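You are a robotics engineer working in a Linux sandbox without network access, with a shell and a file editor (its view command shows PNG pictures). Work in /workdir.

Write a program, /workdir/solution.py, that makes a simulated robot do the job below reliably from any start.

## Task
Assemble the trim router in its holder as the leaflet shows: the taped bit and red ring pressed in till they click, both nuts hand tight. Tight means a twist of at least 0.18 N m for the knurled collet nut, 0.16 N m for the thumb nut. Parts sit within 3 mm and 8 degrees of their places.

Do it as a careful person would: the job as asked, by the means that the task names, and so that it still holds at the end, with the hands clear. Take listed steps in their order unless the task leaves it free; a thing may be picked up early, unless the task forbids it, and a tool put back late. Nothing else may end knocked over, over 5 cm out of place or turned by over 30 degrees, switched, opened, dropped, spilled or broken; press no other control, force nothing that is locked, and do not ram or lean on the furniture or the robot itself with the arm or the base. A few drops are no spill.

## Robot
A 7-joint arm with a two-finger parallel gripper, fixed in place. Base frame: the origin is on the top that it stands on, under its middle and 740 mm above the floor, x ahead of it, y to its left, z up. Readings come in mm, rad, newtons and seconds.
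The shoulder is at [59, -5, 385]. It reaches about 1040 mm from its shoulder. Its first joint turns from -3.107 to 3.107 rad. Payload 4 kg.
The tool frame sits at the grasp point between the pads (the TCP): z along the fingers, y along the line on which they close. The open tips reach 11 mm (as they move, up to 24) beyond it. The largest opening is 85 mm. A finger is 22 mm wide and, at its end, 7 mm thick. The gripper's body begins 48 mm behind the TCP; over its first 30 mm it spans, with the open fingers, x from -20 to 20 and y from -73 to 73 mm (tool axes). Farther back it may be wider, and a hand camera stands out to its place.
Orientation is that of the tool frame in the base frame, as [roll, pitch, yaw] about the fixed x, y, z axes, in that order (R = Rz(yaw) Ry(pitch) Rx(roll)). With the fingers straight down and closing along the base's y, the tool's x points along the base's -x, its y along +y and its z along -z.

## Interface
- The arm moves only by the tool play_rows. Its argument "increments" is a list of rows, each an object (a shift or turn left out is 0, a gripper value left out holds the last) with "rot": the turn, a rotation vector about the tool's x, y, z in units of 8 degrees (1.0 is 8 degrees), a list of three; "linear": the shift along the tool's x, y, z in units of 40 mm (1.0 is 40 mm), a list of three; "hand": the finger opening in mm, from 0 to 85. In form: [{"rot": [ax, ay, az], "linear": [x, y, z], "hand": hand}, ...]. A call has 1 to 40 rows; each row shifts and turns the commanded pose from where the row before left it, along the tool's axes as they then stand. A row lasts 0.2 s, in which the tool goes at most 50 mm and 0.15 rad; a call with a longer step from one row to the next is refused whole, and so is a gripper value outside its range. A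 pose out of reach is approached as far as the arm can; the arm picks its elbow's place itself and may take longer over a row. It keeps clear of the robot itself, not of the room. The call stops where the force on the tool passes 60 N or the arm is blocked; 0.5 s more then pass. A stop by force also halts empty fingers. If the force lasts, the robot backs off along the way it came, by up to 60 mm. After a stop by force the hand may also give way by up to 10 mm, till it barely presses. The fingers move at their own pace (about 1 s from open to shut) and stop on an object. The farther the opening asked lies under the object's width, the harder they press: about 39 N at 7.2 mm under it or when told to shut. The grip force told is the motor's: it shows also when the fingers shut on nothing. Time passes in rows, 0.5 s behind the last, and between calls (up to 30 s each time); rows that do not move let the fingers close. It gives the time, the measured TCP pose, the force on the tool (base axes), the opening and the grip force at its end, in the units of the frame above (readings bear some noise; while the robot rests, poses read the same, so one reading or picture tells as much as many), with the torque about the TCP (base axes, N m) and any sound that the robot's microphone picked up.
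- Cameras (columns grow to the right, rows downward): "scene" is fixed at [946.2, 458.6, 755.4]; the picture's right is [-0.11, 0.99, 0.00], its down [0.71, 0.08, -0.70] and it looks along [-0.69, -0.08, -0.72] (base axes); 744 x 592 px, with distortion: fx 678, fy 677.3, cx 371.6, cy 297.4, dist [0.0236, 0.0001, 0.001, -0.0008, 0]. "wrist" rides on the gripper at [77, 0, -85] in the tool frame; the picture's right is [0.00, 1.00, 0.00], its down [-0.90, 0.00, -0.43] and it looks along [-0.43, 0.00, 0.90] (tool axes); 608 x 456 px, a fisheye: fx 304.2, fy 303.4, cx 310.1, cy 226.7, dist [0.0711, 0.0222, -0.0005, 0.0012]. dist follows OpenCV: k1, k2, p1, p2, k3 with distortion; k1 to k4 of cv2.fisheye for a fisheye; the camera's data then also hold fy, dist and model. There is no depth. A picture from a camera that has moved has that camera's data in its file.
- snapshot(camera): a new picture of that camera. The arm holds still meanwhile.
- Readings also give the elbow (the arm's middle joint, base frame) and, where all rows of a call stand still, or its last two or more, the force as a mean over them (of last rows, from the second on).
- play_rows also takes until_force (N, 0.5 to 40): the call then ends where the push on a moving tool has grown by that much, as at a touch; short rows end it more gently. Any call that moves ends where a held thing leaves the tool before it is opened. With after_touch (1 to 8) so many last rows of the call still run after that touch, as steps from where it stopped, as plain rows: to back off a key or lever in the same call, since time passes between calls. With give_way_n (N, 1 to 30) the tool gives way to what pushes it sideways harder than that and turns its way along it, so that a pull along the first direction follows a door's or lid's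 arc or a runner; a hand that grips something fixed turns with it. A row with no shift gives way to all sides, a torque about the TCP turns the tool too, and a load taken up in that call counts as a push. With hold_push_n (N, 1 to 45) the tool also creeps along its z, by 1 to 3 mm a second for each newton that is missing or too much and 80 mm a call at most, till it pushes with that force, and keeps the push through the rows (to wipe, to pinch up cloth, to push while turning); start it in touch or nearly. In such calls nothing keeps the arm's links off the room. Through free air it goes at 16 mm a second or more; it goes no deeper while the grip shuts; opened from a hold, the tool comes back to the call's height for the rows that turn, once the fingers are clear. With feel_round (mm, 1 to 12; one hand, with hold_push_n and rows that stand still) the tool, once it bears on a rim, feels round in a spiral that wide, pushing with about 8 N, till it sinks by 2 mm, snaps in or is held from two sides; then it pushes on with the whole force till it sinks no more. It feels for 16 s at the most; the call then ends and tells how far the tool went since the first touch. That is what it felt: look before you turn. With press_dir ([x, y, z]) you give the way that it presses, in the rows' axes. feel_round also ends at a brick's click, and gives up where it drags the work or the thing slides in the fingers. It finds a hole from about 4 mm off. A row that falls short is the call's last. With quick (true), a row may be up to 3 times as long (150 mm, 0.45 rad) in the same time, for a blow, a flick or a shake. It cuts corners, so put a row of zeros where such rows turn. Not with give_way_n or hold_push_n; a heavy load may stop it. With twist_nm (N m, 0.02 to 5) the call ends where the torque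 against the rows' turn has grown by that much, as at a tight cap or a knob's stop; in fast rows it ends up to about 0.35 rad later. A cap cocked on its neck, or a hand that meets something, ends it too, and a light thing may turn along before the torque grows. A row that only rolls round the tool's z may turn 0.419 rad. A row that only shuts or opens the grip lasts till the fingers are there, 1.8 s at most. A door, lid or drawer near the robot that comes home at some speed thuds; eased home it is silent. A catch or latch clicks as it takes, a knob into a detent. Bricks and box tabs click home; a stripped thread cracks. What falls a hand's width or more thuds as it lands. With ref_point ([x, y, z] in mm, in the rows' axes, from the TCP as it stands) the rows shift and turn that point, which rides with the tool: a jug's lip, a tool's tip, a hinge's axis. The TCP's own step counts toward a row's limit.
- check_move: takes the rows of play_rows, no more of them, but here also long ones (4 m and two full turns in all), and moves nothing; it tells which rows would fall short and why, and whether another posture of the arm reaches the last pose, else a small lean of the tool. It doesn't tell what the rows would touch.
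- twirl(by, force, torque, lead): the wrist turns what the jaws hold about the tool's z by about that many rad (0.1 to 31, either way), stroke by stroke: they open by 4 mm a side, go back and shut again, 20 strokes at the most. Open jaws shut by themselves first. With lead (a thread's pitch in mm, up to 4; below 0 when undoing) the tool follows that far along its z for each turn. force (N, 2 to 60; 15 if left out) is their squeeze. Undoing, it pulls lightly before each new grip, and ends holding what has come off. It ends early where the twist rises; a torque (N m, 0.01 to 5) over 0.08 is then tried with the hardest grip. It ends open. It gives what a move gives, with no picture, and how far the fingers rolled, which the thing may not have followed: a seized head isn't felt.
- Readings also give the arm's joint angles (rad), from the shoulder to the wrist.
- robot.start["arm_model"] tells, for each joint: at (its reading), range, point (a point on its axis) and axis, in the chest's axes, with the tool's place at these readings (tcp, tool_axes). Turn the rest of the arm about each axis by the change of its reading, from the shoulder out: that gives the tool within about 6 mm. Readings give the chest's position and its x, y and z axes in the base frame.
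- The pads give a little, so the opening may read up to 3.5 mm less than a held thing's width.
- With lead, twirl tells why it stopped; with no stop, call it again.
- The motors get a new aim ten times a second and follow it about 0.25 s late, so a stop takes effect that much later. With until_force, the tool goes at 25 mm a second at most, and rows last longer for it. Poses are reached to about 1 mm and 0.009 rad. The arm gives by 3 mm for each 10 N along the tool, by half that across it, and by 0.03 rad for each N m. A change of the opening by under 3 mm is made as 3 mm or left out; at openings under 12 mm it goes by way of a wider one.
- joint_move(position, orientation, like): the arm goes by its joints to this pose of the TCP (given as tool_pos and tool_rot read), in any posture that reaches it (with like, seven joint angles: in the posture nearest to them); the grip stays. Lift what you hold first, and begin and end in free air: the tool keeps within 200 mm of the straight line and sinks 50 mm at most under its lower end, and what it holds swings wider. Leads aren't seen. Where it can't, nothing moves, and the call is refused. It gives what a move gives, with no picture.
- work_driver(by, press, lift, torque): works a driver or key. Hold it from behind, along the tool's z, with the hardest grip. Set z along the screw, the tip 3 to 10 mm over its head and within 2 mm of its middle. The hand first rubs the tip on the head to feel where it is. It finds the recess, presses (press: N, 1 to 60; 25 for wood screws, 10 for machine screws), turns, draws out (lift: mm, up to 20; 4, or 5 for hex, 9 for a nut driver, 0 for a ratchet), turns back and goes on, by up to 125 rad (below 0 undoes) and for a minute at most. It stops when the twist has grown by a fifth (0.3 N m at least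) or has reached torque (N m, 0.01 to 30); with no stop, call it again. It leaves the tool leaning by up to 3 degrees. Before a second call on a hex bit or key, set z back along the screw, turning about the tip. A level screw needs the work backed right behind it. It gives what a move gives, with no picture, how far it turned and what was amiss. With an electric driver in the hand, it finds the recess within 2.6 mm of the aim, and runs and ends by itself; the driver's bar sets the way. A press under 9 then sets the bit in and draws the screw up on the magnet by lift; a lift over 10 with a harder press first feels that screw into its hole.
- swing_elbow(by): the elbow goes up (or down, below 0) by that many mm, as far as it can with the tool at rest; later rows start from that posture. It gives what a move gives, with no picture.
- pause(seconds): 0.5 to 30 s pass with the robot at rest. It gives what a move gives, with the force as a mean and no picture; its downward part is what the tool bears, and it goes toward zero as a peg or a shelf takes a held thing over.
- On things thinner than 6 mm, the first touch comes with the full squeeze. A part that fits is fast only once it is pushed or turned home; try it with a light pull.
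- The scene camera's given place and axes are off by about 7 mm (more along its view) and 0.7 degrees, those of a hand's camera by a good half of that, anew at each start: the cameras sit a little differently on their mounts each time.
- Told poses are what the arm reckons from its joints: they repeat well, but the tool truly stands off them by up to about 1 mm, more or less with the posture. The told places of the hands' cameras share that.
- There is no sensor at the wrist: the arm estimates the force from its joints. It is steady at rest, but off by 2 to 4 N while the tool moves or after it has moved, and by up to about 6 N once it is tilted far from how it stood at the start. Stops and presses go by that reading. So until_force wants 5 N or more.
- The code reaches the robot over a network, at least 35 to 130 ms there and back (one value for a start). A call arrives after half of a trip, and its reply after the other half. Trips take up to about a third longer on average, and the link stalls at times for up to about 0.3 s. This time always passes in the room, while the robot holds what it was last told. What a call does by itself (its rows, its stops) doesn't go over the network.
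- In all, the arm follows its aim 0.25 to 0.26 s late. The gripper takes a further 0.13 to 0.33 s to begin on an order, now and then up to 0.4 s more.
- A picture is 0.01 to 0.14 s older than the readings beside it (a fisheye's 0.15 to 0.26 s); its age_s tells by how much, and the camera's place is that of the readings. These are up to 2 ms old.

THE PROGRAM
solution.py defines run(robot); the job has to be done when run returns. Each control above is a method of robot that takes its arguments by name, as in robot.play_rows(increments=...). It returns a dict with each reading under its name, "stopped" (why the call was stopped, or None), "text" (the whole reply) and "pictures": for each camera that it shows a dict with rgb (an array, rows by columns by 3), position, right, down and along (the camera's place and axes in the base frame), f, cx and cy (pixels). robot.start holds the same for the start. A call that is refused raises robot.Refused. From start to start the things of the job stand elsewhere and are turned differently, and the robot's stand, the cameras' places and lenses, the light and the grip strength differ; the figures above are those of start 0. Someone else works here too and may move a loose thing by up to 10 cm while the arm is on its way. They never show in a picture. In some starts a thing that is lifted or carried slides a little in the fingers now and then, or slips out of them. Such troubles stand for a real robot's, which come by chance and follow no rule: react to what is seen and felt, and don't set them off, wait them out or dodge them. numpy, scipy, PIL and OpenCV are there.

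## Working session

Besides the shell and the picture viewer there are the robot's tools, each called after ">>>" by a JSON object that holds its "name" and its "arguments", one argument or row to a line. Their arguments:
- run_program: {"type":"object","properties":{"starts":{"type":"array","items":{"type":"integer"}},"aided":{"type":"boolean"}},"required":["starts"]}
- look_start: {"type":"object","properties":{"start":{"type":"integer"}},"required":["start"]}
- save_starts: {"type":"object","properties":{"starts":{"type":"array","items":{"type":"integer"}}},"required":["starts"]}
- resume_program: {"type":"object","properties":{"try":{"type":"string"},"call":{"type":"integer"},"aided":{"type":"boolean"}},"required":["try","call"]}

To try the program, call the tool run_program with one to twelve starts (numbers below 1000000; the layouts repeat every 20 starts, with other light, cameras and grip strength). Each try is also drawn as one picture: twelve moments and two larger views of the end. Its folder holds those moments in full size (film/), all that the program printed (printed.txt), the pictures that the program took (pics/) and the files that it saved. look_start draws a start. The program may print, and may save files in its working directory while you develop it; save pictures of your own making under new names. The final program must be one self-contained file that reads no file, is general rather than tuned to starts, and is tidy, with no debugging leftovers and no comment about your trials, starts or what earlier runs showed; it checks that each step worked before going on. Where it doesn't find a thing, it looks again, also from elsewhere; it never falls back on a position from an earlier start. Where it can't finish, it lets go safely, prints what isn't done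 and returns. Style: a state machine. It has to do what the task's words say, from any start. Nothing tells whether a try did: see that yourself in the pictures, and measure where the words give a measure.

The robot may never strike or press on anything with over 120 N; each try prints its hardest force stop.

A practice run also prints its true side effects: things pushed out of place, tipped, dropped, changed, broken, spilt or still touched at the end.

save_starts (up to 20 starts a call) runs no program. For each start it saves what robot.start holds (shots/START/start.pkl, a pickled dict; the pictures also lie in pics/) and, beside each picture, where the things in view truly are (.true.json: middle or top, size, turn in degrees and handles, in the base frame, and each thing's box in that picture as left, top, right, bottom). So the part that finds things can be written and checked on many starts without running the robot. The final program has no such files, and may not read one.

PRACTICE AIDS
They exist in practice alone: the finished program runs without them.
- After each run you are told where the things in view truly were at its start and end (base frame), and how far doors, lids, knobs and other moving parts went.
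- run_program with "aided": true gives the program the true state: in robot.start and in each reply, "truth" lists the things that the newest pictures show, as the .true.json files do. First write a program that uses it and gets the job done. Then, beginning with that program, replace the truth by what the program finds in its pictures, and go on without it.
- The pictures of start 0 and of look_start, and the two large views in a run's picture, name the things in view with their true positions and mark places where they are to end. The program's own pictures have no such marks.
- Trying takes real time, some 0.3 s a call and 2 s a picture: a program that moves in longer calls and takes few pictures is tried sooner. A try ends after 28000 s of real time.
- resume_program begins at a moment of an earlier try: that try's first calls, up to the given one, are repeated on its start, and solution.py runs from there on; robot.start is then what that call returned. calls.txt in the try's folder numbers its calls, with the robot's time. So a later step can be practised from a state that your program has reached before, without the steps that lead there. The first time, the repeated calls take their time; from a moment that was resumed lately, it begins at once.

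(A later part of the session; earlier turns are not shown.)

```bash
cd /workdir; cat src/b_seeing.py
```

```text
# ----------------------------------------------------------------------- seeing

# Colours against the table's, as log(red / green), log(green / blue) and log brightness,
# each with its spread.
PAINTS = {
    "table": ((0, 0, -0.1), (0.028, 0.036, 0.3)),
    "blue": ((-0.27, -0.26, -0.9), (0.1, 0.1, 0.5)),
    "wood": ((0.16, 0.17, -0.5), (0.04, 0.06, 0.45)),
    "brass": ((0.14, 0.5, -0.4), (0.06, 0.19, 0.5)),
    "orange": ((0.37, 0.38, -0.4), (0.09, 0.16, 0.45)),
    "red": ((0.55, 0.02, -0.5), (0.2, 0.1, 0.5)),
    "black": ((-0.04, -0.09, -1.05), (0.05, 0.08, 0.32)),
    "steel": ((-0.06, -0.115, -0.2), (0.035, 0.045, 0.33)),
}


class Shot:
    """One picture with its camera. `mount` corrects the camera's told pose."""

    def __init__(self, picture, mount=np.eye(4), hand=None):
        self.picture, self.hand = picture, hand
        self.told = np.eye(4)
        axes = np.column_stack([picture["right"], picture["down"], picture["along"]])
        self.told[:3, :3] = Rotation.from_matrix(axes).as_matrix()
        self.told[:3, 3] = picture["position"]
        self.camera = self.told @ mount
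        self.focal = np.array([picture["f"], picture.get("fy", picture["f"])])
        self.centre = np.array([picture["cx"], picture["cy"]])
        self.lens = np.array(picture.get("dist", np.zeros(5)), float)
        self.fisheye = picture.get("model") == "fisheye"
        self.rgb = cv2.GaussianBlur(picture["rgb"].astype(np.float32), (0, 0), 0.6)
        self.size = np.array(self.rgb.shape[1::-1])

    @property
    def eye(self):
        return self.camera[:3, 3]

    def project(self, points, camera=None):
        camera = self.camera if camera is None else camera
        seen = (points - camera[:3, 3]) @ camera[:3, :3]
        side, k = norm(seen[..., :2]) + 1e-9, self.lens
        if self.fisheye:
            angle = np.arctan2(side, seen[..., 2])
            bent = angle * np.polyval([k[3], k[2], k[1], k[0], 1], angle ** 2)
        else:
            slope = side / np.maximum(seen[..., 2], 1e-3)
            bent = slope * np.polyval([k[4], k[1], k[0], 1], slope ** 2)
        return seen[..., :2] * (bent / side)[..., None] * self.focal + self.centre

    def rays(self, pixels):
        flat = (np.asarray(pixels, float) - self.centre) / self.focal
        bent, k = norm(flat) + 1e-9, self.lens
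        terms = [k[3], k[2], k[1], k[0], 1] if self.fisheye else [k[4], k[1], k[0], 1]
        straight = bent
        for _ in range(8):
            straight = bent / np.polyval(terms, straight ** 2)
        angle = straight if self.fisheye else np.arctan(straight)
        seen = np.concatenate([flat * (np.sin(angle) / bent)[..., None],
                               np.cos(angle)[..., None]], axis=-1)
        return seen @ self.camera[:3, :3].T

    def point_at(self, pixels, height):
        """Where the rays of these pixels meet a level plane."""
        rays = self.rays(pixels)
        return self.eye + rays * (height - self.eye[2]) / np.minimum(rays[..., 2:], -0.05)

    def inside(self, pixels, margin=3):
        return ((pixels > margin) & (pixels < self.size - 1 - margin)).all(axis=-1)

    def pixel_size(self, point):
        return norm(point - self.eye) / self.focal[0]

    def shows(self, points, bodies):
        """Which points lie in the picture and are hidden neither by a body nor by the hand."""
        pixels = self.project(points)
        free = self.inside(pixels)
        if self.hand is not None:
            free &= sample(self.hand_outline, pixels) < 0.5
        lengths = norm(self.eye - points)
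        ways = (self.eye - points) / lengths[:, None]
        for body in bodies:
            radius = body.shape.radius
            along = np.clip(((body.middle - points) * ways).sum(axis=1), 0, lengths)
            test = free & (norm(points + ways * along[:, None] - body.middle) < radius)
            if test.any():
                first = max(0.0, along[test].min() - radius) + 2
                last = min(along[test].max() + radius, lengths[test].min())
                steps = np.r_[0.5, 1.1, np.arange(first, last, 1.2 + radius / 40)]
                trail = points[test, None] + ways[test, None] * steps[:, None]
                free[test] = body.distance(trail).min(axis=1) > -0.12
        return free

    def hand_outline(self):
        mask = np.zeros(self.size[::-1], np.uint8)
        for solid in self.hand.shape.solids[:1] + self.hand.shape.solids[5:]:
            pixels = self.project(placed(self.hand.pose, solid.skin(12)))
            cv2.fillConvexPoly(mask, cv2.convexHull(pixels.round().astype(np.int32)), 1)
        return cv2.dilate(mask, np.ones((3, 3), np.uint8)).astype(np.float32)

    def paints(self):
        """For each paint, how likely it is at each pixel."""
        red, green, blue = np.moveaxis(np.log(cv2.GaussianBlur(self.rgb, (0, 0), 0.7) + 8), 2, 0)
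        tones = np.dstack([red - green, green - blue, (red + green + blue) / 3])
        tones -= np.median(tones[::4, ::4], axis=(0, 1))
        for _ in range(2):
            plain = ((np.abs(tones) < (0.05, 0.07, 0.5)).all(axis=2)[..., None]).astype(np.float32)
            tones -= cv2.blur(tones * plain, (121, 121)) / (cv2.blur(plain, (121, 121)) + 0.02)[..., None]
        odds = np.array([(1 + (((tones - np.float32(mean)) / np.float32(spread)) ** 2).sum(axis=2) / 6) ** -5
                         for mean, spread in PAINTS.values()])
        return dict(zip(PAINTS, odds / (odds.sum(axis=0) + 0.003)))

    def edge_maps(self):
        """For each of eight directions, how clearly an edge crosses it at each pixel."""
        dx, dy = (cv2.Sobel(self.rgb, cv2.CV_32F, i, 1 - i, scale=0.125) for i in (1, 0))
        xx, xy, yy = (dx * dx).sum(axis=2), (dx * dy).sum(axis=2), (dy * dy).sum(axis=2)
        slopes = [np.sqrt(np.abs(xx * c * c + 2 * xy * c * s + yy * s * s), dtype=np.float32)
                  for c, s in ((np.cos(a), np.sin(a)) for a in np.arange(8) * np.pi / 8)]
        clear = [np.maximum(slopes[i] - 1.3 * slopes[i - 4] - 0.7, 0) for i in range(8)]
        return np.array([cv2.GaussianBlur(c / (c + 4), (0, 0), 0.7) for c in clear])


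def sample(image, pixels):
    flat = np.asarray(pixels, np.float32).reshape(-1, 1, 2)
    rows = [cv2.remap(image, flat[i:i + 30000], None, cv2.INTER_LINEAR,
                      borderMode=cv2.BORDER_REPLICATE) for i in range(0, len(flat), 30000)]
    return np.concatenate(rows).reshape(np.shape(pixels)[:-1] + image.shape[2:])


class Outline:
    """The edges of a body that one picture should show, and where it does show them."""

    def __init__(self, shot, body, others=(), spacing=3.0):
        self.shot, self.body = shot, body
        points, ways = body.shape.edges(placed(inverse(body.pose), shot.eye),
                                        spacing * shot.pixel_size(body.middle))
        world = placed(body.pose, points)
        shown = shot.shows(world, [body, *others]) & (world[:, 2] > -1)
        self.points, self.ways = points[shown], ways[shown]

    def trace(self):
        """The edge points in the picture, with the directions across them."""
        pixels = self.shot.project(placed(self.body.pose, self.points))
        along = self.shot.project(placed(self.body.pose, self.points + 0.1 * self.ways)) - pixels
        along /= norm(along)[:, None] + 1e-9
        return pixels, np.c_[-along[:, 1], along[:, 0]]

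    def snap(self, reach):
        """Looks across each edge point, up to `reach` pixels, for the nearest clear edge."""
        pixels, self.across = self.trace()
        if not len(pixels):
            self.found, self.weight, self.offset = pixels, np.zeros(0), np.zeros(0)
            return
        steps = np.arange(-reach - 1, reach + 1.01, 0.25)
        line = pixels[:, None] + self.across[:, None] * steps[:, None]
        along = (self.across[:, ::-1] * [1, -1])[:, None]
        profile = sum(sample(self.shot.rgb, line + along * side) for side in (-1, 0, 1)) / 3
        slope = cv2.GaussianBlur(norm(profile[:, 4:] - profile[:, :-4]), (5, 1), 1)
        before, here, after = slope[:, :-2], slope[:, 1:-1], slope[:, 2:]
        steps = steps[3:-3]
        peaks = here * (here >= before) * (here > after)
        best = np.arange(len(pixels)), np.argmax(peaks * np.exp(-(steps / reach) ** 2), axis=1)
        bend = np.minimum(before[best] - 2 * here[best] + after[best], -1e-6)
        self.offset = steps[best[1]] + np.clip((before - after)[best] / (2 * bend), -1, 1) / 4
        self.found = pixels + self.across * self.offset[:, None]
        self.weight = np.clip((peaks[best] - 2.5) / 12, 0, 1)

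    def misses(self, pose, camera):
        """How far, in pixels, the edges found lie from those of the body at this pose."""
        pixels = self.shot.project(placed(pose, self.points), camera)
        return ((pixels - self.found) * self.across).sum(axis=1)

    def agreement(self):
        return np.sqrt(self.weight) * np.exp(-(self.offset / 0.9) ** 4)


def solve(misses, weights, spread, start, scale):
    """Robust least squares over small corrections, each with the spread that it may have."""
    free = np.flatnonzero(spread)
    change = start.copy()
    for _ in range(4):
        error = misses(change)
        nudges = np.eye(len(spread))[free] * 1e-4
        slopes = np.array([(misses(change + nudge) - error) / 1e-4 for nudge in nudges])
        trust = weights / (1 + (error / scale) ** 2) ** 2
        prior = 1 / spread[free] ** 2
        change[free] -= np.linalg.solve((slopes * trust) @ slopes.T + np.diag(prior),
                                        (slopes * trust) @ error + prior * change[free])
    return change


def fit(body, shots, spread, others=(), axes=np.eye(4), reaches=(4, 2.5, 1.5, 1.5)):
    """The body moved so that its edges lie on those in the pictures.

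    `spread` tells how far it may shift along and turn about the three `axes`.
    """
    pivot = frame(body.middle, turn_of(axes))
    local = inverse(pivot) @ body.pose
    spread, change = np.array(spread, float), np.zeros(6)
    fitted = Body(body.shape, body.pose)

    def moved(by):
        return pivot @ frame(by[:3], by[3:]) @ local

    def misses(by):
        return np.concatenate([o.misses(moved(by), o.shot.camera) for o in outlines])

    for i, reach in enumerate(reaches):
        if i in (0, 2):
            outlines = [Outline(shot, fitted, others) for shot in shots]
        for outline in outlines:
            outline.snap(reach)
        weights = np.concatenate([outline.weight for outline in outlines])
        change = solve(misses, weights, spread, change, reach / 2)
        fitted.pose = moved(change)
    for outline in outlines:
        outline.snap(1.5)
    agreement = np.concatenate([outline.agreement() for outline in outlines])
    fitted.match = agreement.sum() / max(len(agreement), 20 * len(shots))
    return fitted


def best_shift(outline, reach):
    """The shift in the picture, up to `reach` pixels, that lays most of an outline on edges."""
    pixels, across = outline.trace()
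    if len(pixels) < 10:
        return 0.0, np.zeros(2)
    steps = np.arange(-reach, reach + 1)
    bins = np.round(np.arctan2(across[:, 1], across[:, 0]) / (np.pi / 8)).astype(int) % 8
    columns, rows = (np.clip(pixels[:, i, None].round().astype(int) + steps, 0,
                             outline.shot.size[i] - 1) for i in (0, 1))
    score = outline.shot.edge_maps[bins[:, None, None], rows[:, :, None], columns[:, None, :]]
    score = score.mean(axis=0)
    row, column = np.unravel_index(score.argmax(), score.shape)
    return score[row, column], steps[[column, row]]


def search(shape, poses, shot, reach, spread, others=(), keep=3):
    """Tries a shape at these poses, each shifted level by up to `reach` mm; the best fit."""
    tried = []
    for pose in poses:
        body = Body(shape, pose)
        pixels = int(min(45, reach / shot.pixel_size(body.middle)) + 1)
        score, shift = best_shift(Outline(shot, body, others, spacing=5), pixels)
        middle = shot.point_at(shot.project(body.middle) + shift, body.middle[2])
        tried.append((score, Body(shape, frame(middle - body.middle) @ pose)))
    tried.sort(key=lambda entry: -entry[0])
    return max((fit(body, [shot], spread, others) for _, body in tried[:keep]),
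               key=lambda body: body.match)


def calibrate(shots, holder, motor):
    """Finds the hand camera's true mount from views all round the motor.

    Corrects the shots and the two bodies in place and returns the mount.
    """
    bodies, loose = [holder, motor], (12, 12, 12, 0.02, 0.02, 0.03)
    outlines = []
    for shot, (i, body) in itertools.product(shots, enumerate(bodies)):
        others = [bodies[1 - i]] if body is holder else []
        outline = Outline(shot, search(body.shape, [body.pose], shot, 14, loose, others), others)
        outline.snap(1.5)
        outline.weight *= outline.body.match > 0.4
        outline.body = body
        outlines.append(outline)
    starts = {body: body.pose for body in bodies}

    def poses(by):
        together = frame((by[6], by[7], 0), Z * by[8])
        return {holder: starts[holder] @ together,
                motor: starts[motor] @ together @ frame((by[9], by[10], 0), Z * by[11])}

    def misses(by):
        mount, now = frame(by[:3], by[3:6]), poses(by)
        return np.concatenate([o.misses(now[o.body], o.shot.told @ mount) for o in outlines])

    spread = np.array([5, 5, 8, 0.01, 0.01, 0.01, 20, 20, 0.1, 0.5, 0.5, 0.01])
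    change = np.zeros(12)
    for scale in (20, 3, 1, 0.75, 0.75):
        change = solve(misses, np.concatenate([o.weight for o in outlines]), spread, change, scale)
        mount = frame(change[:3], change[3:6])
        for shot in shots:
            shot.camera = shot.told @ mount
        for body, pose in poses(change).items():
            body.pose = pose
        if scale < 5:
            outlines = [Outline(shot, body, [motor] if body is holder else [])
                        for shot in shots for body in bodies]
            for outline in outlines:
                outline.snap(1 + scale / 1.5)
    for body in bodies:
        body.match = np.concatenate([o.agreement() for o in outlines if o.body is body]).mean()
    return mount


def paint_share(body, shots, others=()):
    """How much of what the pictures show of the body's coat has its colour."""
    skin = body.shape.coat.skin
    points = placed(body.pose, skin[::1 + len(skin) // 150])
    seen = []
    for shot in shots:
        pixels = shot.project(points[shot.shows(points, [body, *others])])
        if len(pixels):
            seen.append(sample(shot.paints[body.shape.paint], pixels))
    return np.concatenate(seen).mean() if seen else 0.0


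def stencil(coat, cell):
    """A filter that answers to a body's footprint and against its surroundings."""
    steps = cell * np.arange(-(count := int((coat.shape.radius + 14) / cell)), count + 1)
    outside = coat.distance(np.dstack(np.meshgrid(steps, steps, 0.0)) + coat.middle)
    inner = (outside < 0.7).astype(np.uint8)
    hull = cv2.fillConvexPoly(inner.copy(), cv2.convexHull(cv2.findNonZero(inner)), 1)
    away = cv2.distanceTransform(1 - hull, cv2.DIST_L2, 3) * cell
    outer = (away > 4) & (away < 13)
    return (inner / inner.sum() - 0.8 * outer / outer.sum()).astype(np.float32)


def guesses(shape, attitude, shots, centre, reach, cell=2.5):
    """Places where the colours speak for a shape in this attitude: (score, likely poses)."""
    coat = Body(shape.coat, attitude)
    attitude = frame(-coat.middle * (1, 1, 0)) @ attitude
    steps = np.arange(-reach, reach, cell)
    grid = np.dstack(np.meshgrid(centre[0] + steps, centre[1] + steps, coat.middle[2]))
    votes, views = 0.0, 0.3
    for shot in shots:
        pixels = shot.project(grid)
        weight = shot.inside(pixels) * (1 - sample(shot.hand_outline, pixels))
        votes, views = votes + weight * sample(shot.paints[shape.paint], pixels), views + weight
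    evidence = (votes / views).astype(np.float32)
    same_all_round = tilt_of(attitude) % np.pi < 0.1 and isinstance(shape.solids[0], Round)
    count = 1 if same_all_round else int(1.5 * norm(placed(attitude, shape.skin)[:, :2]).max())
    poses = [turned(Z, 2 * np.pi * i / count) @ attitude for i in range(count)]
    scores = np.array([cv2.filter2D(evidence, -1, stencil(Body(shape.coat, pose), cell))
                       for pose in poses])
    best = scores.max(axis=0)
    for _ in range(5):
        row, column = np.unravel_index(best.argmax(), best.shape)
        here = scores[:, row, column]
        if best[row, column] > 0.06:
            shift = frame(grid[row, column] * (1, 1, 0))
            yield here.max(), [shift @ poses[i] for i in np.flatnonzero(here > 0.7 * here.max())]
        best[norm(grid - grid[row, column]) < shape.coat.radius] = 0


def detect(shape, attitudes, shots, centre, reach, others):
    """Looks for a shape within `reach` mm of a place, by its colour and then by its edges."""
    found = []
    likely = [guess for pose in attitudes for guess in guesses(shape, pose, shots, centre, reach)]
    for score, poses in sorted(likely, key=lambda guess: -guess[0]):
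        if any(merit > 1.2 * score for merit, _ in found):
            break
        coat = Body(shape.coat, poses[0])
        if any(np.mean(other.distance(coat.skin) < -2) > 0.25 for other in others):
            continue
        near = [other for other in others if norm(other.middle - coat.middle) < other.shape.radius + 200]
        views = [shot for shot in shots if shot.shows(coat.skin[::7], near).mean() > 0.6]
        views = sorted(views, key=lambda shot: shot.pixel_size(coat.middle))[:5]
        spread = (4, 4, 0, 0, 0, 0.1 * (len(poses) > 1))
        for shot in views[:2]:
            body = fit(search(shape, poses, shot, 6, spread, near), views, spread, near)
            found.append((np.sqrt(body.match * score), body))
    merit, body = max(found, key=lambda entry: entry[0], default=(0, None))
    return body if merit > 0.38 else None


def landmarks(shots):
    """Points in space that show the same detail in two pictures."""
    sift, seen, points = cv2.SIFT_create(contrastThreshold=0.02), [], []
    for shot in shots:
        grey = cv2.normalize(shot.rgb.mean(axis=2), None, 0, 255, cv2.NORM_MINMAX, cv2.CV_8U)
        keys, looks = sift.detectAndCompute(grey, (shot.hand_outline < 0.5).astype(np.uint8))
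        if len(keys) > 2:
            seen.append((shot.eye, shot.rays([key.pt for key in keys]), looks))
    for (eye, rays, looks), (eye2, rays2, looks2) in itertools.combinations(seen, 2):
        for best, second in cv2.BFMatcher().knnMatch(looks, looks2, k=2):
            ray, ray2 = rays[best.queryIdx], rays2[best.trainIdx]
            if best.distance < 0.8 * second.distance and ray @ ray2 < np.cos(0.12):
                lengths = np.linalg.lstsq(np.c_[ray, -ray2], eye2 - eye, rcond=None)[0]
                here, there = eye + ray * lengths[0], eye2 + ray2 * lengths[1]
                if lengths.min() > 60 and norm(here - there) < 2.5:
                    points.append((here + there) / 2)
    return np.reshape(points, (-1, 3))


def find_leaflet(shots, centre):
    """The leaflet, as the leaning plane that holds most of the details seen round the centre."""
    points = landmarks(shots)
    points = points[(points[:, 2] > 20) & (points[:, 2] < 270) & (norm((points - centre)[:, :2]) > 80)]
    most, leaflet = 25, None
    for yaw in np.arange(360) * DEGREE if len(points) else ():
        along, back, up = placed(turned(Z, -yaw), points - centre).T
        foot = back - LEAFLET_SLOPE * up
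        on_plane = np.abs(foot[:, None] - foot[::5]) < 4
        on_plane = on_plane[:, on_plane.sum(axis=0).argmax()]
        on_plane &= np.abs(along - np.median(along[on_plane])) < 210
        if on_plane.sum() > most:
            # Of its two ends, the one nearer to the centre was seen well.
            middle = max(np.percentile(along[on_plane], (3, 97)) + (194, -194), key=abs)
            most = on_plane.sum()
            leaflet = frame(centre, Z * yaw) @ frame((middle, foot[on_plane].mean(), 0))
    return None if leaflet is None else Body(LEAFLET, leaflet)


def find_holder(shots):
    """The holder, found under the motor's blue housing, or None."""
    best, holder = 1.0, None
    for shot in shots:
        red, _, blue = np.moveaxis(shot.rgb / np.median(shot.rgb, axis=(0, 1)), 2, 0)
        mask = ((blue - red) / (blue + red + 0.1) > 0.3).astype(np.uint8)
        mask = cv2.morphologyEx(mask, cv2.MORPH_CLOSE, np.ones((5, 5), np.uint8))
        _, _, sizes, middles = cv2.connectedComponentsWithStats(mask)
        for size, middle in zip(sizes[1:, cv2.CC_STAT_AREA], middles[1:]):
            at = shot.point_at(middle, 65)
            if 150 < size * shot.pixel_size(at) ** 2 < 9000 and norm(at[:2]) < 900:
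                poses = [frame(at * (1, 1, 0), Z * yaw) for yaw in np.arange(9) * np.pi / 18]
                body = search(HOLDER, poses, shot, 35, (30, 30, 0, 0, 0, 0.2), [Body(MOTOR, poses[0])])
                score = body.match + search(MOTOR, [body.pose], shot, 8, (10, 10, 0, 0, 0, 0)).match
                if score > best:
                    best, holder = score, body
    return holder


def turned_to_slit(collar, shots):
    """The collar turned so that its slit lies where its rim shows least colour."""
    yaws = np.arange(180) * np.pi / 90
    rim = placed(collar.pose, np.c_[27.5 * np.sin(yaws), -27.5 * np.cos(yaws), 0 * yaws + 12])
    colour = sum(sample(shot.paints[collar.shape.paint], shot.project(rim)) for shot in shots)
    smooth = sum(np.roll(colour, shift) for shift in range(-3, 4))
    return Body(collar.shape, collar.pose @ turned(Z, yaws[smooth.argmin()]), collar.match)
```

```bash
cd /workdir; cat src/c_arm.py; cat src/d_parts.py
```

```text
# -------------------------------------------------------------------------- arm

SHOULDER = np.array([60.0, 0.0, 385.0])
UPPER_ARM, FOREARM, HAND = 421.0, 314.5, 309.5
FULL_REACH = 722.0
HEADROOM = 118.0
CAMERA = (77, 0, -85)


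class Setback(Exception):
    """Something did not go as planned."""


class NoWay(Setback):
    """The hand did not set out, as it would not get there."""


def tool_pose(at, heading, lean=(0, 0, 0)):
    """The tool pointing down with its camera toward `heading`, then leant by a rotation vector."""
    return frame(at, lean) @ turned(Z, heading) @ turned(X, np.pi)


def bearing(point):
    return np.arctan2(point[1] - SHOULDER[1], point[0] - SHOULDER[0])


def stance_of(pose):
    """A tool pose as the wrist's bearing, radius and height, the lean about x and y, and the roll."""
    wrist = placed(pose, -HAND * Z)
    axis = np.cross(-Z, pose[:3, 2])
    lean = axis * np.arctan2(norm(axis), -pose[2, 2]) / max(norm(axis), 1e-9)
    roll = wrapped(yaw_of(frame(turn=-lean) @ pose) - bearing(wrist))
    return np.array([bearing(wrist), norm((wrist - SHOULDER)[:2]), wrist[2], *lean[:2], roll])


def pose_of(stance):
    azimuth, radius, height, *lean, roll = stance
    wrist = (SHOULDER[0] + radius * np.cos(azimuth), SHOULDER[1] + radius * np.sin(azimuth), height)
    return tool_pose(wrist, azimuth + roll, (*lean, 0)) @ frame(HAND * Z)


def reachable(pose, least_bend=-1.85):
    """Whether the arm, with its elbow up, takes this tool pose well inside its joint ranges.

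    The wrist's bend counts positive toward the shoulder.
    """
    wrist = placed(pose, -HAND * Z) - SHOULDER
    reach = norm(wrist)
    if not 249 < reach <= FULL_REACH or norm(wrist[:2]) < 170:
        return False
    side = np.cross(Z, wrist) / norm(wrist[:2])
    rise = np.arccos((UPPER_ARM ** 2 + reach ** 2 - FOREARM ** 2) / (2 * UPPER_ARM * reach))
    forearm = (wrist - placed(turned(side, -rise), wrist * UPPER_ARM / reach)) / FOREARM
    hinge = np.cross(forearm, pose[:3, 2])
    sign = np.copysign(1, hinge @ side)
    bend = sign * np.arctan2(norm(hinge), forearm @ pose[:3, 2])
    return (least_bend < bend < 1.85 and abs(stance_of(pose)[5]) < 2.8
            and -sign * hinge @ pose[:3, 1] > np.cos(2.8) * norm(hinge))


def line(start, goal, step=45.0, turn=0.13):
    """Poses in even steps on the straight way from `start` to `goal`."""
    shift, swing = goal[:3, 3] - start[:3, 3], turn_of(inverse(start) @ goal)
    count = int(max(norm(shift) / step, norm(swing) / turn)) + 1
    return [frame(shift * share) @ start @ frame(turn=swing * share)
            for share in np.arange(1, count + 1) / count]


def sweep(start, goal):
    """Poses on the way from one stance to another, drawn in where the arm is too short."""
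    change = goal - start
    length = (norm(change[:3] * (max(start[1], goal[1]), 1, 1)) + HAND * norm(change[3:5])) / 40
    count = int(max(length, (abs(change[0] + change[5]) + norm(change[3:5])) / 0.13)) + 1
    stances = start + np.outer(np.arange(1, count + 1) / count, change)
    longest = np.sqrt(np.maximum((FULL_REACH + 2) ** 2 - (stances[:, 2] - SHOULDER[2]) ** 2, 0))
    stances[:, 1] = np.minimum(stances[:, 1], longest)
    return [pose_of(stance) for stance in [*stances, stances[-1]]]


class Arm:
    """Moves the tool and knows what it holds.

    `load` is a body in the tool frame, or None; `open_side` is a bearing with free air above it.
    """

    def __init__(self, robot):
        self.robot, self.mount, self.load, self.clicks = robot, np.eye(4), None, 0
        self.note(robot.start)
        self.open_side = bearing(self.pose[:3, 3])

    def note(self, reply):
        self.reply = reply
        self.pose = frame(reply["tool_pos"],
                          Rotation.from_euler("xyz", reply["tool_rot"]).as_rotvec())
        self.aim = self.pose
        self.width, self.joints = reply["gripper_width"], reply["joint angles"]
        self.force = np.array(reply.get("mean force", reply["ft_force"]))
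        self.clicks += any(sound in str(reply.get("heard")) for sound in ("snap", "click"))
        return reply["stopped"]

    def grips(self, width):
        return self.reply["finger_force"] > 8 and abs(self.width - width) < 3.5

    def hand(self, pose=None, width=None):
        return Body(hand_shape(round(self.width if width is None else width)),
                    self.pose if pose is None else pose)

    def held(self, pose=None):
        return Body(self.load.shape, (self.pose if pose is None else pose) @ self.load.pose)

    def gap(self, pose, obstacles, floor=0):
        """How much room the hand and its load have at this pose."""
        bodies = [self.hand(pose)] + ([self.held(pose)] if self.load else [])
        return min(body.gap(obstacles, floor) for body in bodies)

    def clear(self, poses, obstacles, room, floor=0):
        return all(self.gap(pose, obstacles, floor) > room
                   for ends in itertools.pairwise(poses) for pose in line(*ends, 22))

    def play(self, poses, **options):
        """Goes through these poses, a row each. Returns why it was stopped, or None.

        Rows count from the commanded pose, round which the readings scatter; `aim` follows it.
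        """
        steps = [inverse(a) @ b for a, b in itertools.pairwise([self.aim, *poses])]
        rows = [{"linear": (step[:3, 3].round(4) / 40).tolist(),
                 "rot": (turn_of(step).round(7) / (8 * DEGREE)).tolist()} for step in steps]
        for first in range(0, len(rows), 40):
            stopped = self.note(self.robot.play_rows(increments=rows[first:first + 40], **options))
            if stopped:
                return stopped
        miss = inverse(poses[-1]) @ self.pose
        if norm(miss[:3, 3]) < 1.6 and norm(turn_of(miss)) < 0.015:
            self.aim = poses[-1] @ frame(0.3 * miss[:3, 3], 0.3 * turn_of(miss))
        return None

    def follow(self, poses):
        """Goes through free air and comes to rest."""
        stopped = self.play(poses + poses[-1:])
        miss = inverse(poses[-1]) @ self.pose
        if stopped or (self.load and self.reply["finger_force"] < 3):
            raise Setback(f"the move ended early ({stopped or 'the grip went slack'})")
        if norm(miss[:3, 3]) > 10 or norm(turn_of(miss)) > 0.08:
            raise Setback("the arm fell short")

    def go(self, goal, step=45.0):
        self.follow(line(self.aim, goal, step))

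    def rise(self, level):
        """Goes straight up till the hand and its load are above this level."""
        bottom = (self.held() if self.load else self.hand()).bottom
        if bottom < level:
            self.go(raised(self.aim, level - bottom), 30)

    def way_to(self, goal, obstacles):
        """The lowest way to the goal that keeps well clear of the obstacles."""
        start, end = stance_of(self.pose), stance_of(goal)
        if abs(start[5]) > 2.5 and abs(self.joints[6]) > 1.5:
            start[5] = self.joints[6] + wrapped(start[5] - self.joints[6])
        rooms = np.array([self.gap(pose, obstacles) - 2.5 for pose in (self.pose, goal)])
        floor = HEADROOM if norm((goal - self.pose)[:2, 3]) > 130 else 0
        for margin, height in itertools.product((16, 8, 3), (0, *range(400, 760, 30))):
            room = np.minimum(rooms, margin)
            above = [np.r_[s[:2], max(s[2], height), s[3:]] for s in (start, end)]
            up, over, down = (sweep(*ends) for ends in itertools.pairwise([start, *above, end]))
            if (self.clear([up[-1], *over], obstacles, margin if height else min(room), floor)
                    and self.clear([self.pose, *up], obstacles, room[0])
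                    and self.clear([over[-1], *down], obstacles, room[1])):
                return up + over + down
        raise NoWay("there is no clear way")

    def travel(self, goal, obstacles):
        """Goes to the goal through free air, after mending the arm's posture if need be."""
        side = np.cross(Z, placed(self.pose, -HAND * Z) - SHOULDER)
        if abs((self.reply["elbow"] - SHOULDER) @ side) > 140 * norm(side):
            self.note(self.robot.swing_elbow(by=200))
        if abs(self.joints[4]) > np.pi / 2 or abs(self.joints[6]) > 3:
            self.unflip_wrist(obstacles)
        self.follow(self.way_to(goal, obstacles))

    def unflip_wrist(self, obstacles):
        """Turns the wrist the right way round again, high above the bench."""
        if abs(self.joints[6]) > 2.4:
            self.play(line(self.aim, self.aim @ turned(Z, np.copysign(1, self.joints[6]))))
        stance = np.r_[self.open_side, 480, 690, 0, 0, stance_of(self.pose)[5]]
        self.play(self.way_to(pose_of(stance), obstacles))
        for roll in (0, 0.5, -0.5, 1, -1, 1.5, -1.5, 2, -2):
            pose = pose_of(np.r_[stance[:5], roll])
            with contextlib.suppress(self.robot.Refused):
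                return self.note(self.robot.joint_move(
                    position=pose[:3, 3].tolist(),
                    orientation=Rotation.from_matrix(pose[:3, :3]).as_euler("xyz").tolist(),
                    like=[float(self.open_side), 0.42, 0, 1.39, 0, 1.33, roll]))
        return None

    def feel(self, goal, force=6.0, step=4.0):
        """Goes slowly toward the goal and tells whether it touched something on the way."""
        stopped = self.play(line(self.aim, goal, step) + [goal], until_force=force)
        if self.load and self.reply["finger_force"] < 3:
            raise Setback("the part slipped out of the fingers")
        return bool(stopped)

    def push(self, depth):
        """Sets the commanded pose deeper along the tool; the arm's give turns that into force."""
        aim = self.aim @ frame(Z * depth)
        stopped = self.note(self.robot.play_rows(increments=[{"linear": [0, 0, depth / 40]}, {}]))
        if not stopped:
            self.aim = aim

    def set_hand(self, width):
        if abs(width - self.width) > 1:
            aim = self.aim
            self.note(self.robot.play_rows(increments=[{"hand": float(np.clip(width, 0, 85))}]))
            self.aim = aim

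    def shot(self):
        picture = self.robot.snapshot(camera="wrist")["pictures"]["wrist"]
        return Shot(picture, self.mount, self.hand())


# ------------------------------------------------------------------------ parts

@dataclass(eq=False)
class Part:
    """A part to be fitted.

    It belongs at `seat` in the frame of its `mate`. Counted from there, it first meets the mate
    at the height `entry` and has gone in far enough to be let go at the height `inside`.
    The pads take it across `width` at `pinch`, and their tips go `bite` mm lower.
    `sides` is the number of turns in which it fits, 0 for a round part.
    A part that clicks is pressed with the fingers `press` mm apart; a nut is tight at `twist`.
    """
    name: str
    shape: Shape
    mate: str
    seat: tuple
    entry: float
    inside: float
    width: float
    pinch: tuple
    bite: float
    sides: int = 0
    grips: tuple = tuple(np.arange(24) * np.pi / 12)
    lies: bool = False
    press: float = None
    twist: float = None


LENGTHWISE, CROSSWISE = (0, np.pi), (np.pi / 2, -np.pi / 2)
STEPS = (
    Part("collet", COLLET, "motor", (0, 0, 144), 18, 9, 11.5, (0, 0, 19), 4.5),
    Part("collet nut", COLLET_NUT, "motor", (0, 0, 152), 15, 6.5, 25.6, (0, 0, 10), 7.5, twist=0.18),
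    Part("bit", BIT, "motor", (0, 0, 144), 26.5, 15, 13.6, (0, 0, 35), 5.5, lies=True, press=0),
    Part("collar", COLLAR, "motor", (0, 0, 81.2), 56, 41, 59.1, (0, 0, 11), 3, 1),
    Part("base", BASE, "motor", (15.2, 0, 95), 42, 2.5, 58, (-8, 0, 83), 6, 1, LENGTHWISE),
    Part("sole plate", PLATE, "base", (0, 0, 86), 32, 2.5, 58, (0, 0, 3), 2, 1, LENGTHWISE),
    Part("ring", RING, "sole plate", (-15.1, 0, 0), 6, 7.5, 31, (0, 0, 3), 2.1, press=18),
    Part("fence", FENCE, "base", (38, 0, 92), 26, 2.5, 24, (0, 0, 7), 5, 2, CROSSWISE),
    Part("thumb nut", THUMB_NUT, "fence", (0, 0, 14), 12, 8.5, 27, (0, 0, 8), 5.5, twist=0.16),
)

# The loose things, the easiest to tell first, with the ways they rest: as laid out, then toppled.
STANDING, ON_REST = np.eye(4), frame(16 * Z)
LOOSE = {
    "base": (BASE, [STANDING]),
    "collar": (COLLAR, [STANDING]),
    "sole plate": (PLATE, [ON_REST, STANDING]),
    "ring": (RING, [ON_REST, STANDING]),
    "block": (BLOCK, [STANDING]),
    "fence": (FENCE, [STANDING]),
    "thumb nut": (THUMB_NUT, [STANDING, frame(13.5 * Z, Y * np.pi / 2)]),
    "collet nut": (COLLET_NUT, [STANDING, frame(12.8 * Z, Y * np.pi / 2), frame(18.3 * Z, Y * np.pi)]),
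    "bit": (BIT, [frame(3.8 * Z, Y * 84.3 * DEGREE)]),
    "collet": (COLLET, [STANDING, frame(5.75 * Z, Y * np.pi / 2)]),
}


def upright(body):
    return tilt_of(body.pose) < 20 * DEGREE


def seats(part, mate):
    """The poses in which the part is assembled."""
    count = part.sides or 24
    return [mate.pose @ frame(part.seat, Z * 2 * np.pi * i / count) for i in range(count)]


# --------------------------------------------------------------------- planning

# Ways to take a part: the tool's lean and its skew to the part, in degrees, and its shift aside.
STRAIGHT = [(0, 0, 0)]
SLANTED = [(45, 0, 5), (-38, 0, -5)]
AWKWARD = list(itertools.product((0, 8, -8, 14, -14, 20, -20, 26, -26, 34, -34, 45, -38),
                                 (0, 15, -15, 30, -30), (0, 4, -4, 7.5, -7.5)))
LEAST_HOLD = 3.6


@dataclass
class Plan:
    """How a part is to be moved: to its seat if `final`, else to a better place on the table.

    `approach` and `grasp` are the tool in the part's frame before and after the fingers shut.
    A plan without a grasp is to shove the part along the table.
    """
    approach: np.ndarray
    grasp: np.ndarray
    opening: float
    room: float
    goal: np.ndarray = None
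    final: bool = False


def grasp_at(point, heading, lean, aside, width):
    """The tool leant about its closing axis, with the end of its pads at this point."""
    return tool_pose(point, heading) @ turned(Y, lean) @ frame((aside, 0, -tip_reach(width)))


def bites(part, body, ways):
    """The ways that get hold of the part, the best first, each with the place for the pads' end."""
    point, levels, found = placed(body.pose, part.pinch), body.skin[:, 2], []
    for lean, skew, aside in ways:
        rise = np.sin(lean * DEGREE)
        depth = min(part.bite if upright(body) and not lean else 8,
                    point[2] - levels.min() - 0.9 - 11 * abs(rise) + aside * rise)
        hold = depth + (levels.max() - point[2] if upright(body) else 2.2)
        if hold > LEAST_HOLD:
            cost = abs(lean) + 1.5 * abs(skew) + 1.2 * abs(aside) - 5 * min(hold, 6)
            found.append((cost, lean * DEGREE, skew * DEGREE, aside, point - depth * Z))
    return [way[1:] for way in sorted(found, key=lambda way: way[0])]


def room_for(tool, width, obstacles, rise=60):
    """The hand's room on the way down to a tool pose; below zero if it can't get there."""
    if not (reachable(tool) and reachable(raised(tool, rise))):
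        return -1.0
    hands = [Body(hand_shape(round(width)), raised(tool, height))
             for height in np.linspace(0, rise, 4)]
    if hands[0].bottom < 0.3:
        return -1.0
    return min(hand.gap(obstacles, floor=-30) for hand in hands)


def pick_ups(part, body, obstacles, ways):
    """Plans, still without a goal, that get the fingers round the part as it stands or lies."""
    if upright(body):
        headings = yaw_of(body.pose) + np.array(part.grips)
    else:
        headings = np.arctan2(body.pose[1, 2], body.pose[0, 2]) + np.array(LENGTHWISE)
    for lean, skew, aside, point in bites(part, body, ways):
        span = part.width / np.cos(skew) + 30 * np.tan(abs(skew))
        if span > 78 or (skew and len(headings) > 2):
            continue
        plans = []
        for heading in headings:
            grasp, tool = (grasp_at(point, heading + turn, lean, aside, part.width)
                           for turn in (0, skew))
            for opening in (min(span + 14, 85), span + 7):
                room = room_for(tool, opening, obstacles)
                if room > 1.5:
                    plans.append(Plan(inverse(body.pose) @ tool, inverse(body.pose) @ grasp,
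                                      opening, room))
                    break
        yield from sorted(plans, key=lambda plan: -min(plan.room, 12))


def plan_seating(part, body, mate, obstacles):
    """The best plan that takes the part straight to its seat, or None."""
    if not (upright(body) or part.lies):
        return None
    options = []
    for plan in pick_ups(part, body, obstacles, STRAIGHT if upright(body) else SLANTED):
        first = stance_of(body.pose @ plan.approach)
        for goal in seats(part, mate) if plan.grasp[2, 2] < 0 else ():
            tool = goal @ plan.grasp
            if reachable(tool) and reachable(raised(tool, part.entry + 40)):
                last = stance_of(tool)
                cost = (0.5 * abs(first[5]) + abs(last[5]) + 0.3 * abs(first[5] - last[5])
                        + abs(last[1] - 480) / 100 - min(plan.room, 15) / 4
                        + 3 * abs(plan.grasp[0, 0]) * (part.shape is COLLAR))
                options.append((cost, replace(plan, goal=goal, final=True)))
    axis = mate.pose[:2, 3]
    around = [other for other in obstacles if norm(other.pose[:2, 3] - axis) > 60]
    for _, plan in sorted(options, key=lambda option: option[0]):
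        if room_for(plan.goal @ plan.grasp, plan.opening, around, part.entry + 40) > 10:
            return plan
    return None


def righted(part, body, plan):
    """The part, set on the table at the origin, after a quarter turn toward upright if need be."""
    pose = body.pose
    if not (upright(body) or part.lies):
        hinge = (pose @ plan.grasp)[:3, 1]
        pose = min((turned(hinge, angle) @ pose for angle in (np.pi / 2, -np.pi / 2)),
                   key=lambda flipped: tilt_of(flipped) + (flipped @ plan.grasp)[2, 2] / 2)
    lifted = Body(part.shape, pose)
    return frame(-np.r_[lifted.middle[:2], lifted.bottom]) @ pose


def plan_set_down(part, body, plan, mate, obstacles, spots):
    """The plan completed by a spot from which the part can be seated in the mate, or None."""
    level = righted(part, body, plan)
    spots = sorted(spots, key=lambda spot: norm((spot - body.middle)[:2])
                   + 2 * abs(norm((spot - SHOULDER)[:2]) - 500))
    free = (spot for spot in spots
            if min(other.distance(spot + 5 * Z) for other in obstacles) > part.shape.radius + 22)
    for spot in itertools.islice(free, 0, 60, 3):
        goals = [frame(spot, Z * yaw) @ level for yaw in np.arange(12) * np.pi / 6]
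        for goal in sorted(goals, key=lambda goal: abs(stance_of(goal @ plan.grasp)[5])):
            there = Body(part.shape, goal)
            if room_for(goal @ plan.grasp, plan.opening, obstacles) < 10:
                continue
            if mate and (upright(there) or part.lies):
                onward = plan_seating(part, there, mate, obstacles)
                if onward is None or onward.room < 10:
                    continue
            return replace(plan, goal=goal, final=False)
    return None


def shovers(body, heading):
    """Tool poses with the shut fingers just behind the body, the upright ones first."""
    way = placed(turned(Z, heading), X)
    skin = body.skin
    low = skin[skin[:, 2] < skin[:, 2].min() + 15]
    for lean, turn in itertools.product((0, 15, -15, 30, -30), (3, -3, 0, 6, 2, -2, 4, -4)):
        tool = grasp_at((0, 0, 0), heading + turn * np.pi / 6, lean * DEGREE, 0, 0)
        tips = Body(hand_shape(0), tool).skin
        tips = tips[tips[:, 2] < 15]
        back = (low @ way).min() - (tips @ way).max() - 3 - body.middle @ way
        at = np.r_[(body.middle + way * back)[:2], low[:, 2].min() + 1.5 - tips[:, 2].min()]
        yield frame(at) @ tool


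def plan_shove(part, body, obstacles, spots):
    """A plan to shove the part along the table to where the fingers get round it, or None."""
    tight = min(body.gap(obstacles, -30) - 1, 3)
    for length, heading in itertools.product((25, 45, 75), np.arange(24) * np.pi / 12):
        shifts = [frame(placed(turned(Z, heading), far * X)) for far in np.linspace(0, length, 5)]
        trail = [Body(part.shape, shift @ body.pose) for shift in shifts]
        if (min(body.gap(obstacles, -30) for body in trail) < tight
                or norm((spots - trail[-1].middle)[:, :2]).min() > 40
                or all(plan.room < 6 for plan in pick_ups(part, trail[-1], obstacles, STRAIGHT))):
            continue
        for tool in shovers(body, heading):
            if (room_for(tool, 0, [body]) > 1
                    and all(room_for(shift @ tool, 0, obstacles) > 2 for shift in shifts)):
                return Plan(inverse(body.pose) @ tool, None, 0, 0, trail[-1].pose)
    return None


def plan_move(part, body, mate, obstacles, spots):
    """A plan for the part's next move: to its seat if it can be, else to a better place."""
    plan = plan_seating(part, body, mate, obstacles)
    pick_up = itertools.islice(pick_ups(part, body, obstacles, AWKWARD), 12)
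    while plan is None and (first := next(pick_up, None)):
        plan = plan_set_down(part, body, first, mate, obstacles, spots)
    plan = plan or plan_shove(part, body, obstacles, spots)
    if plan is None:
        raise Setback("the fingers can't get at it")
    return plan
```

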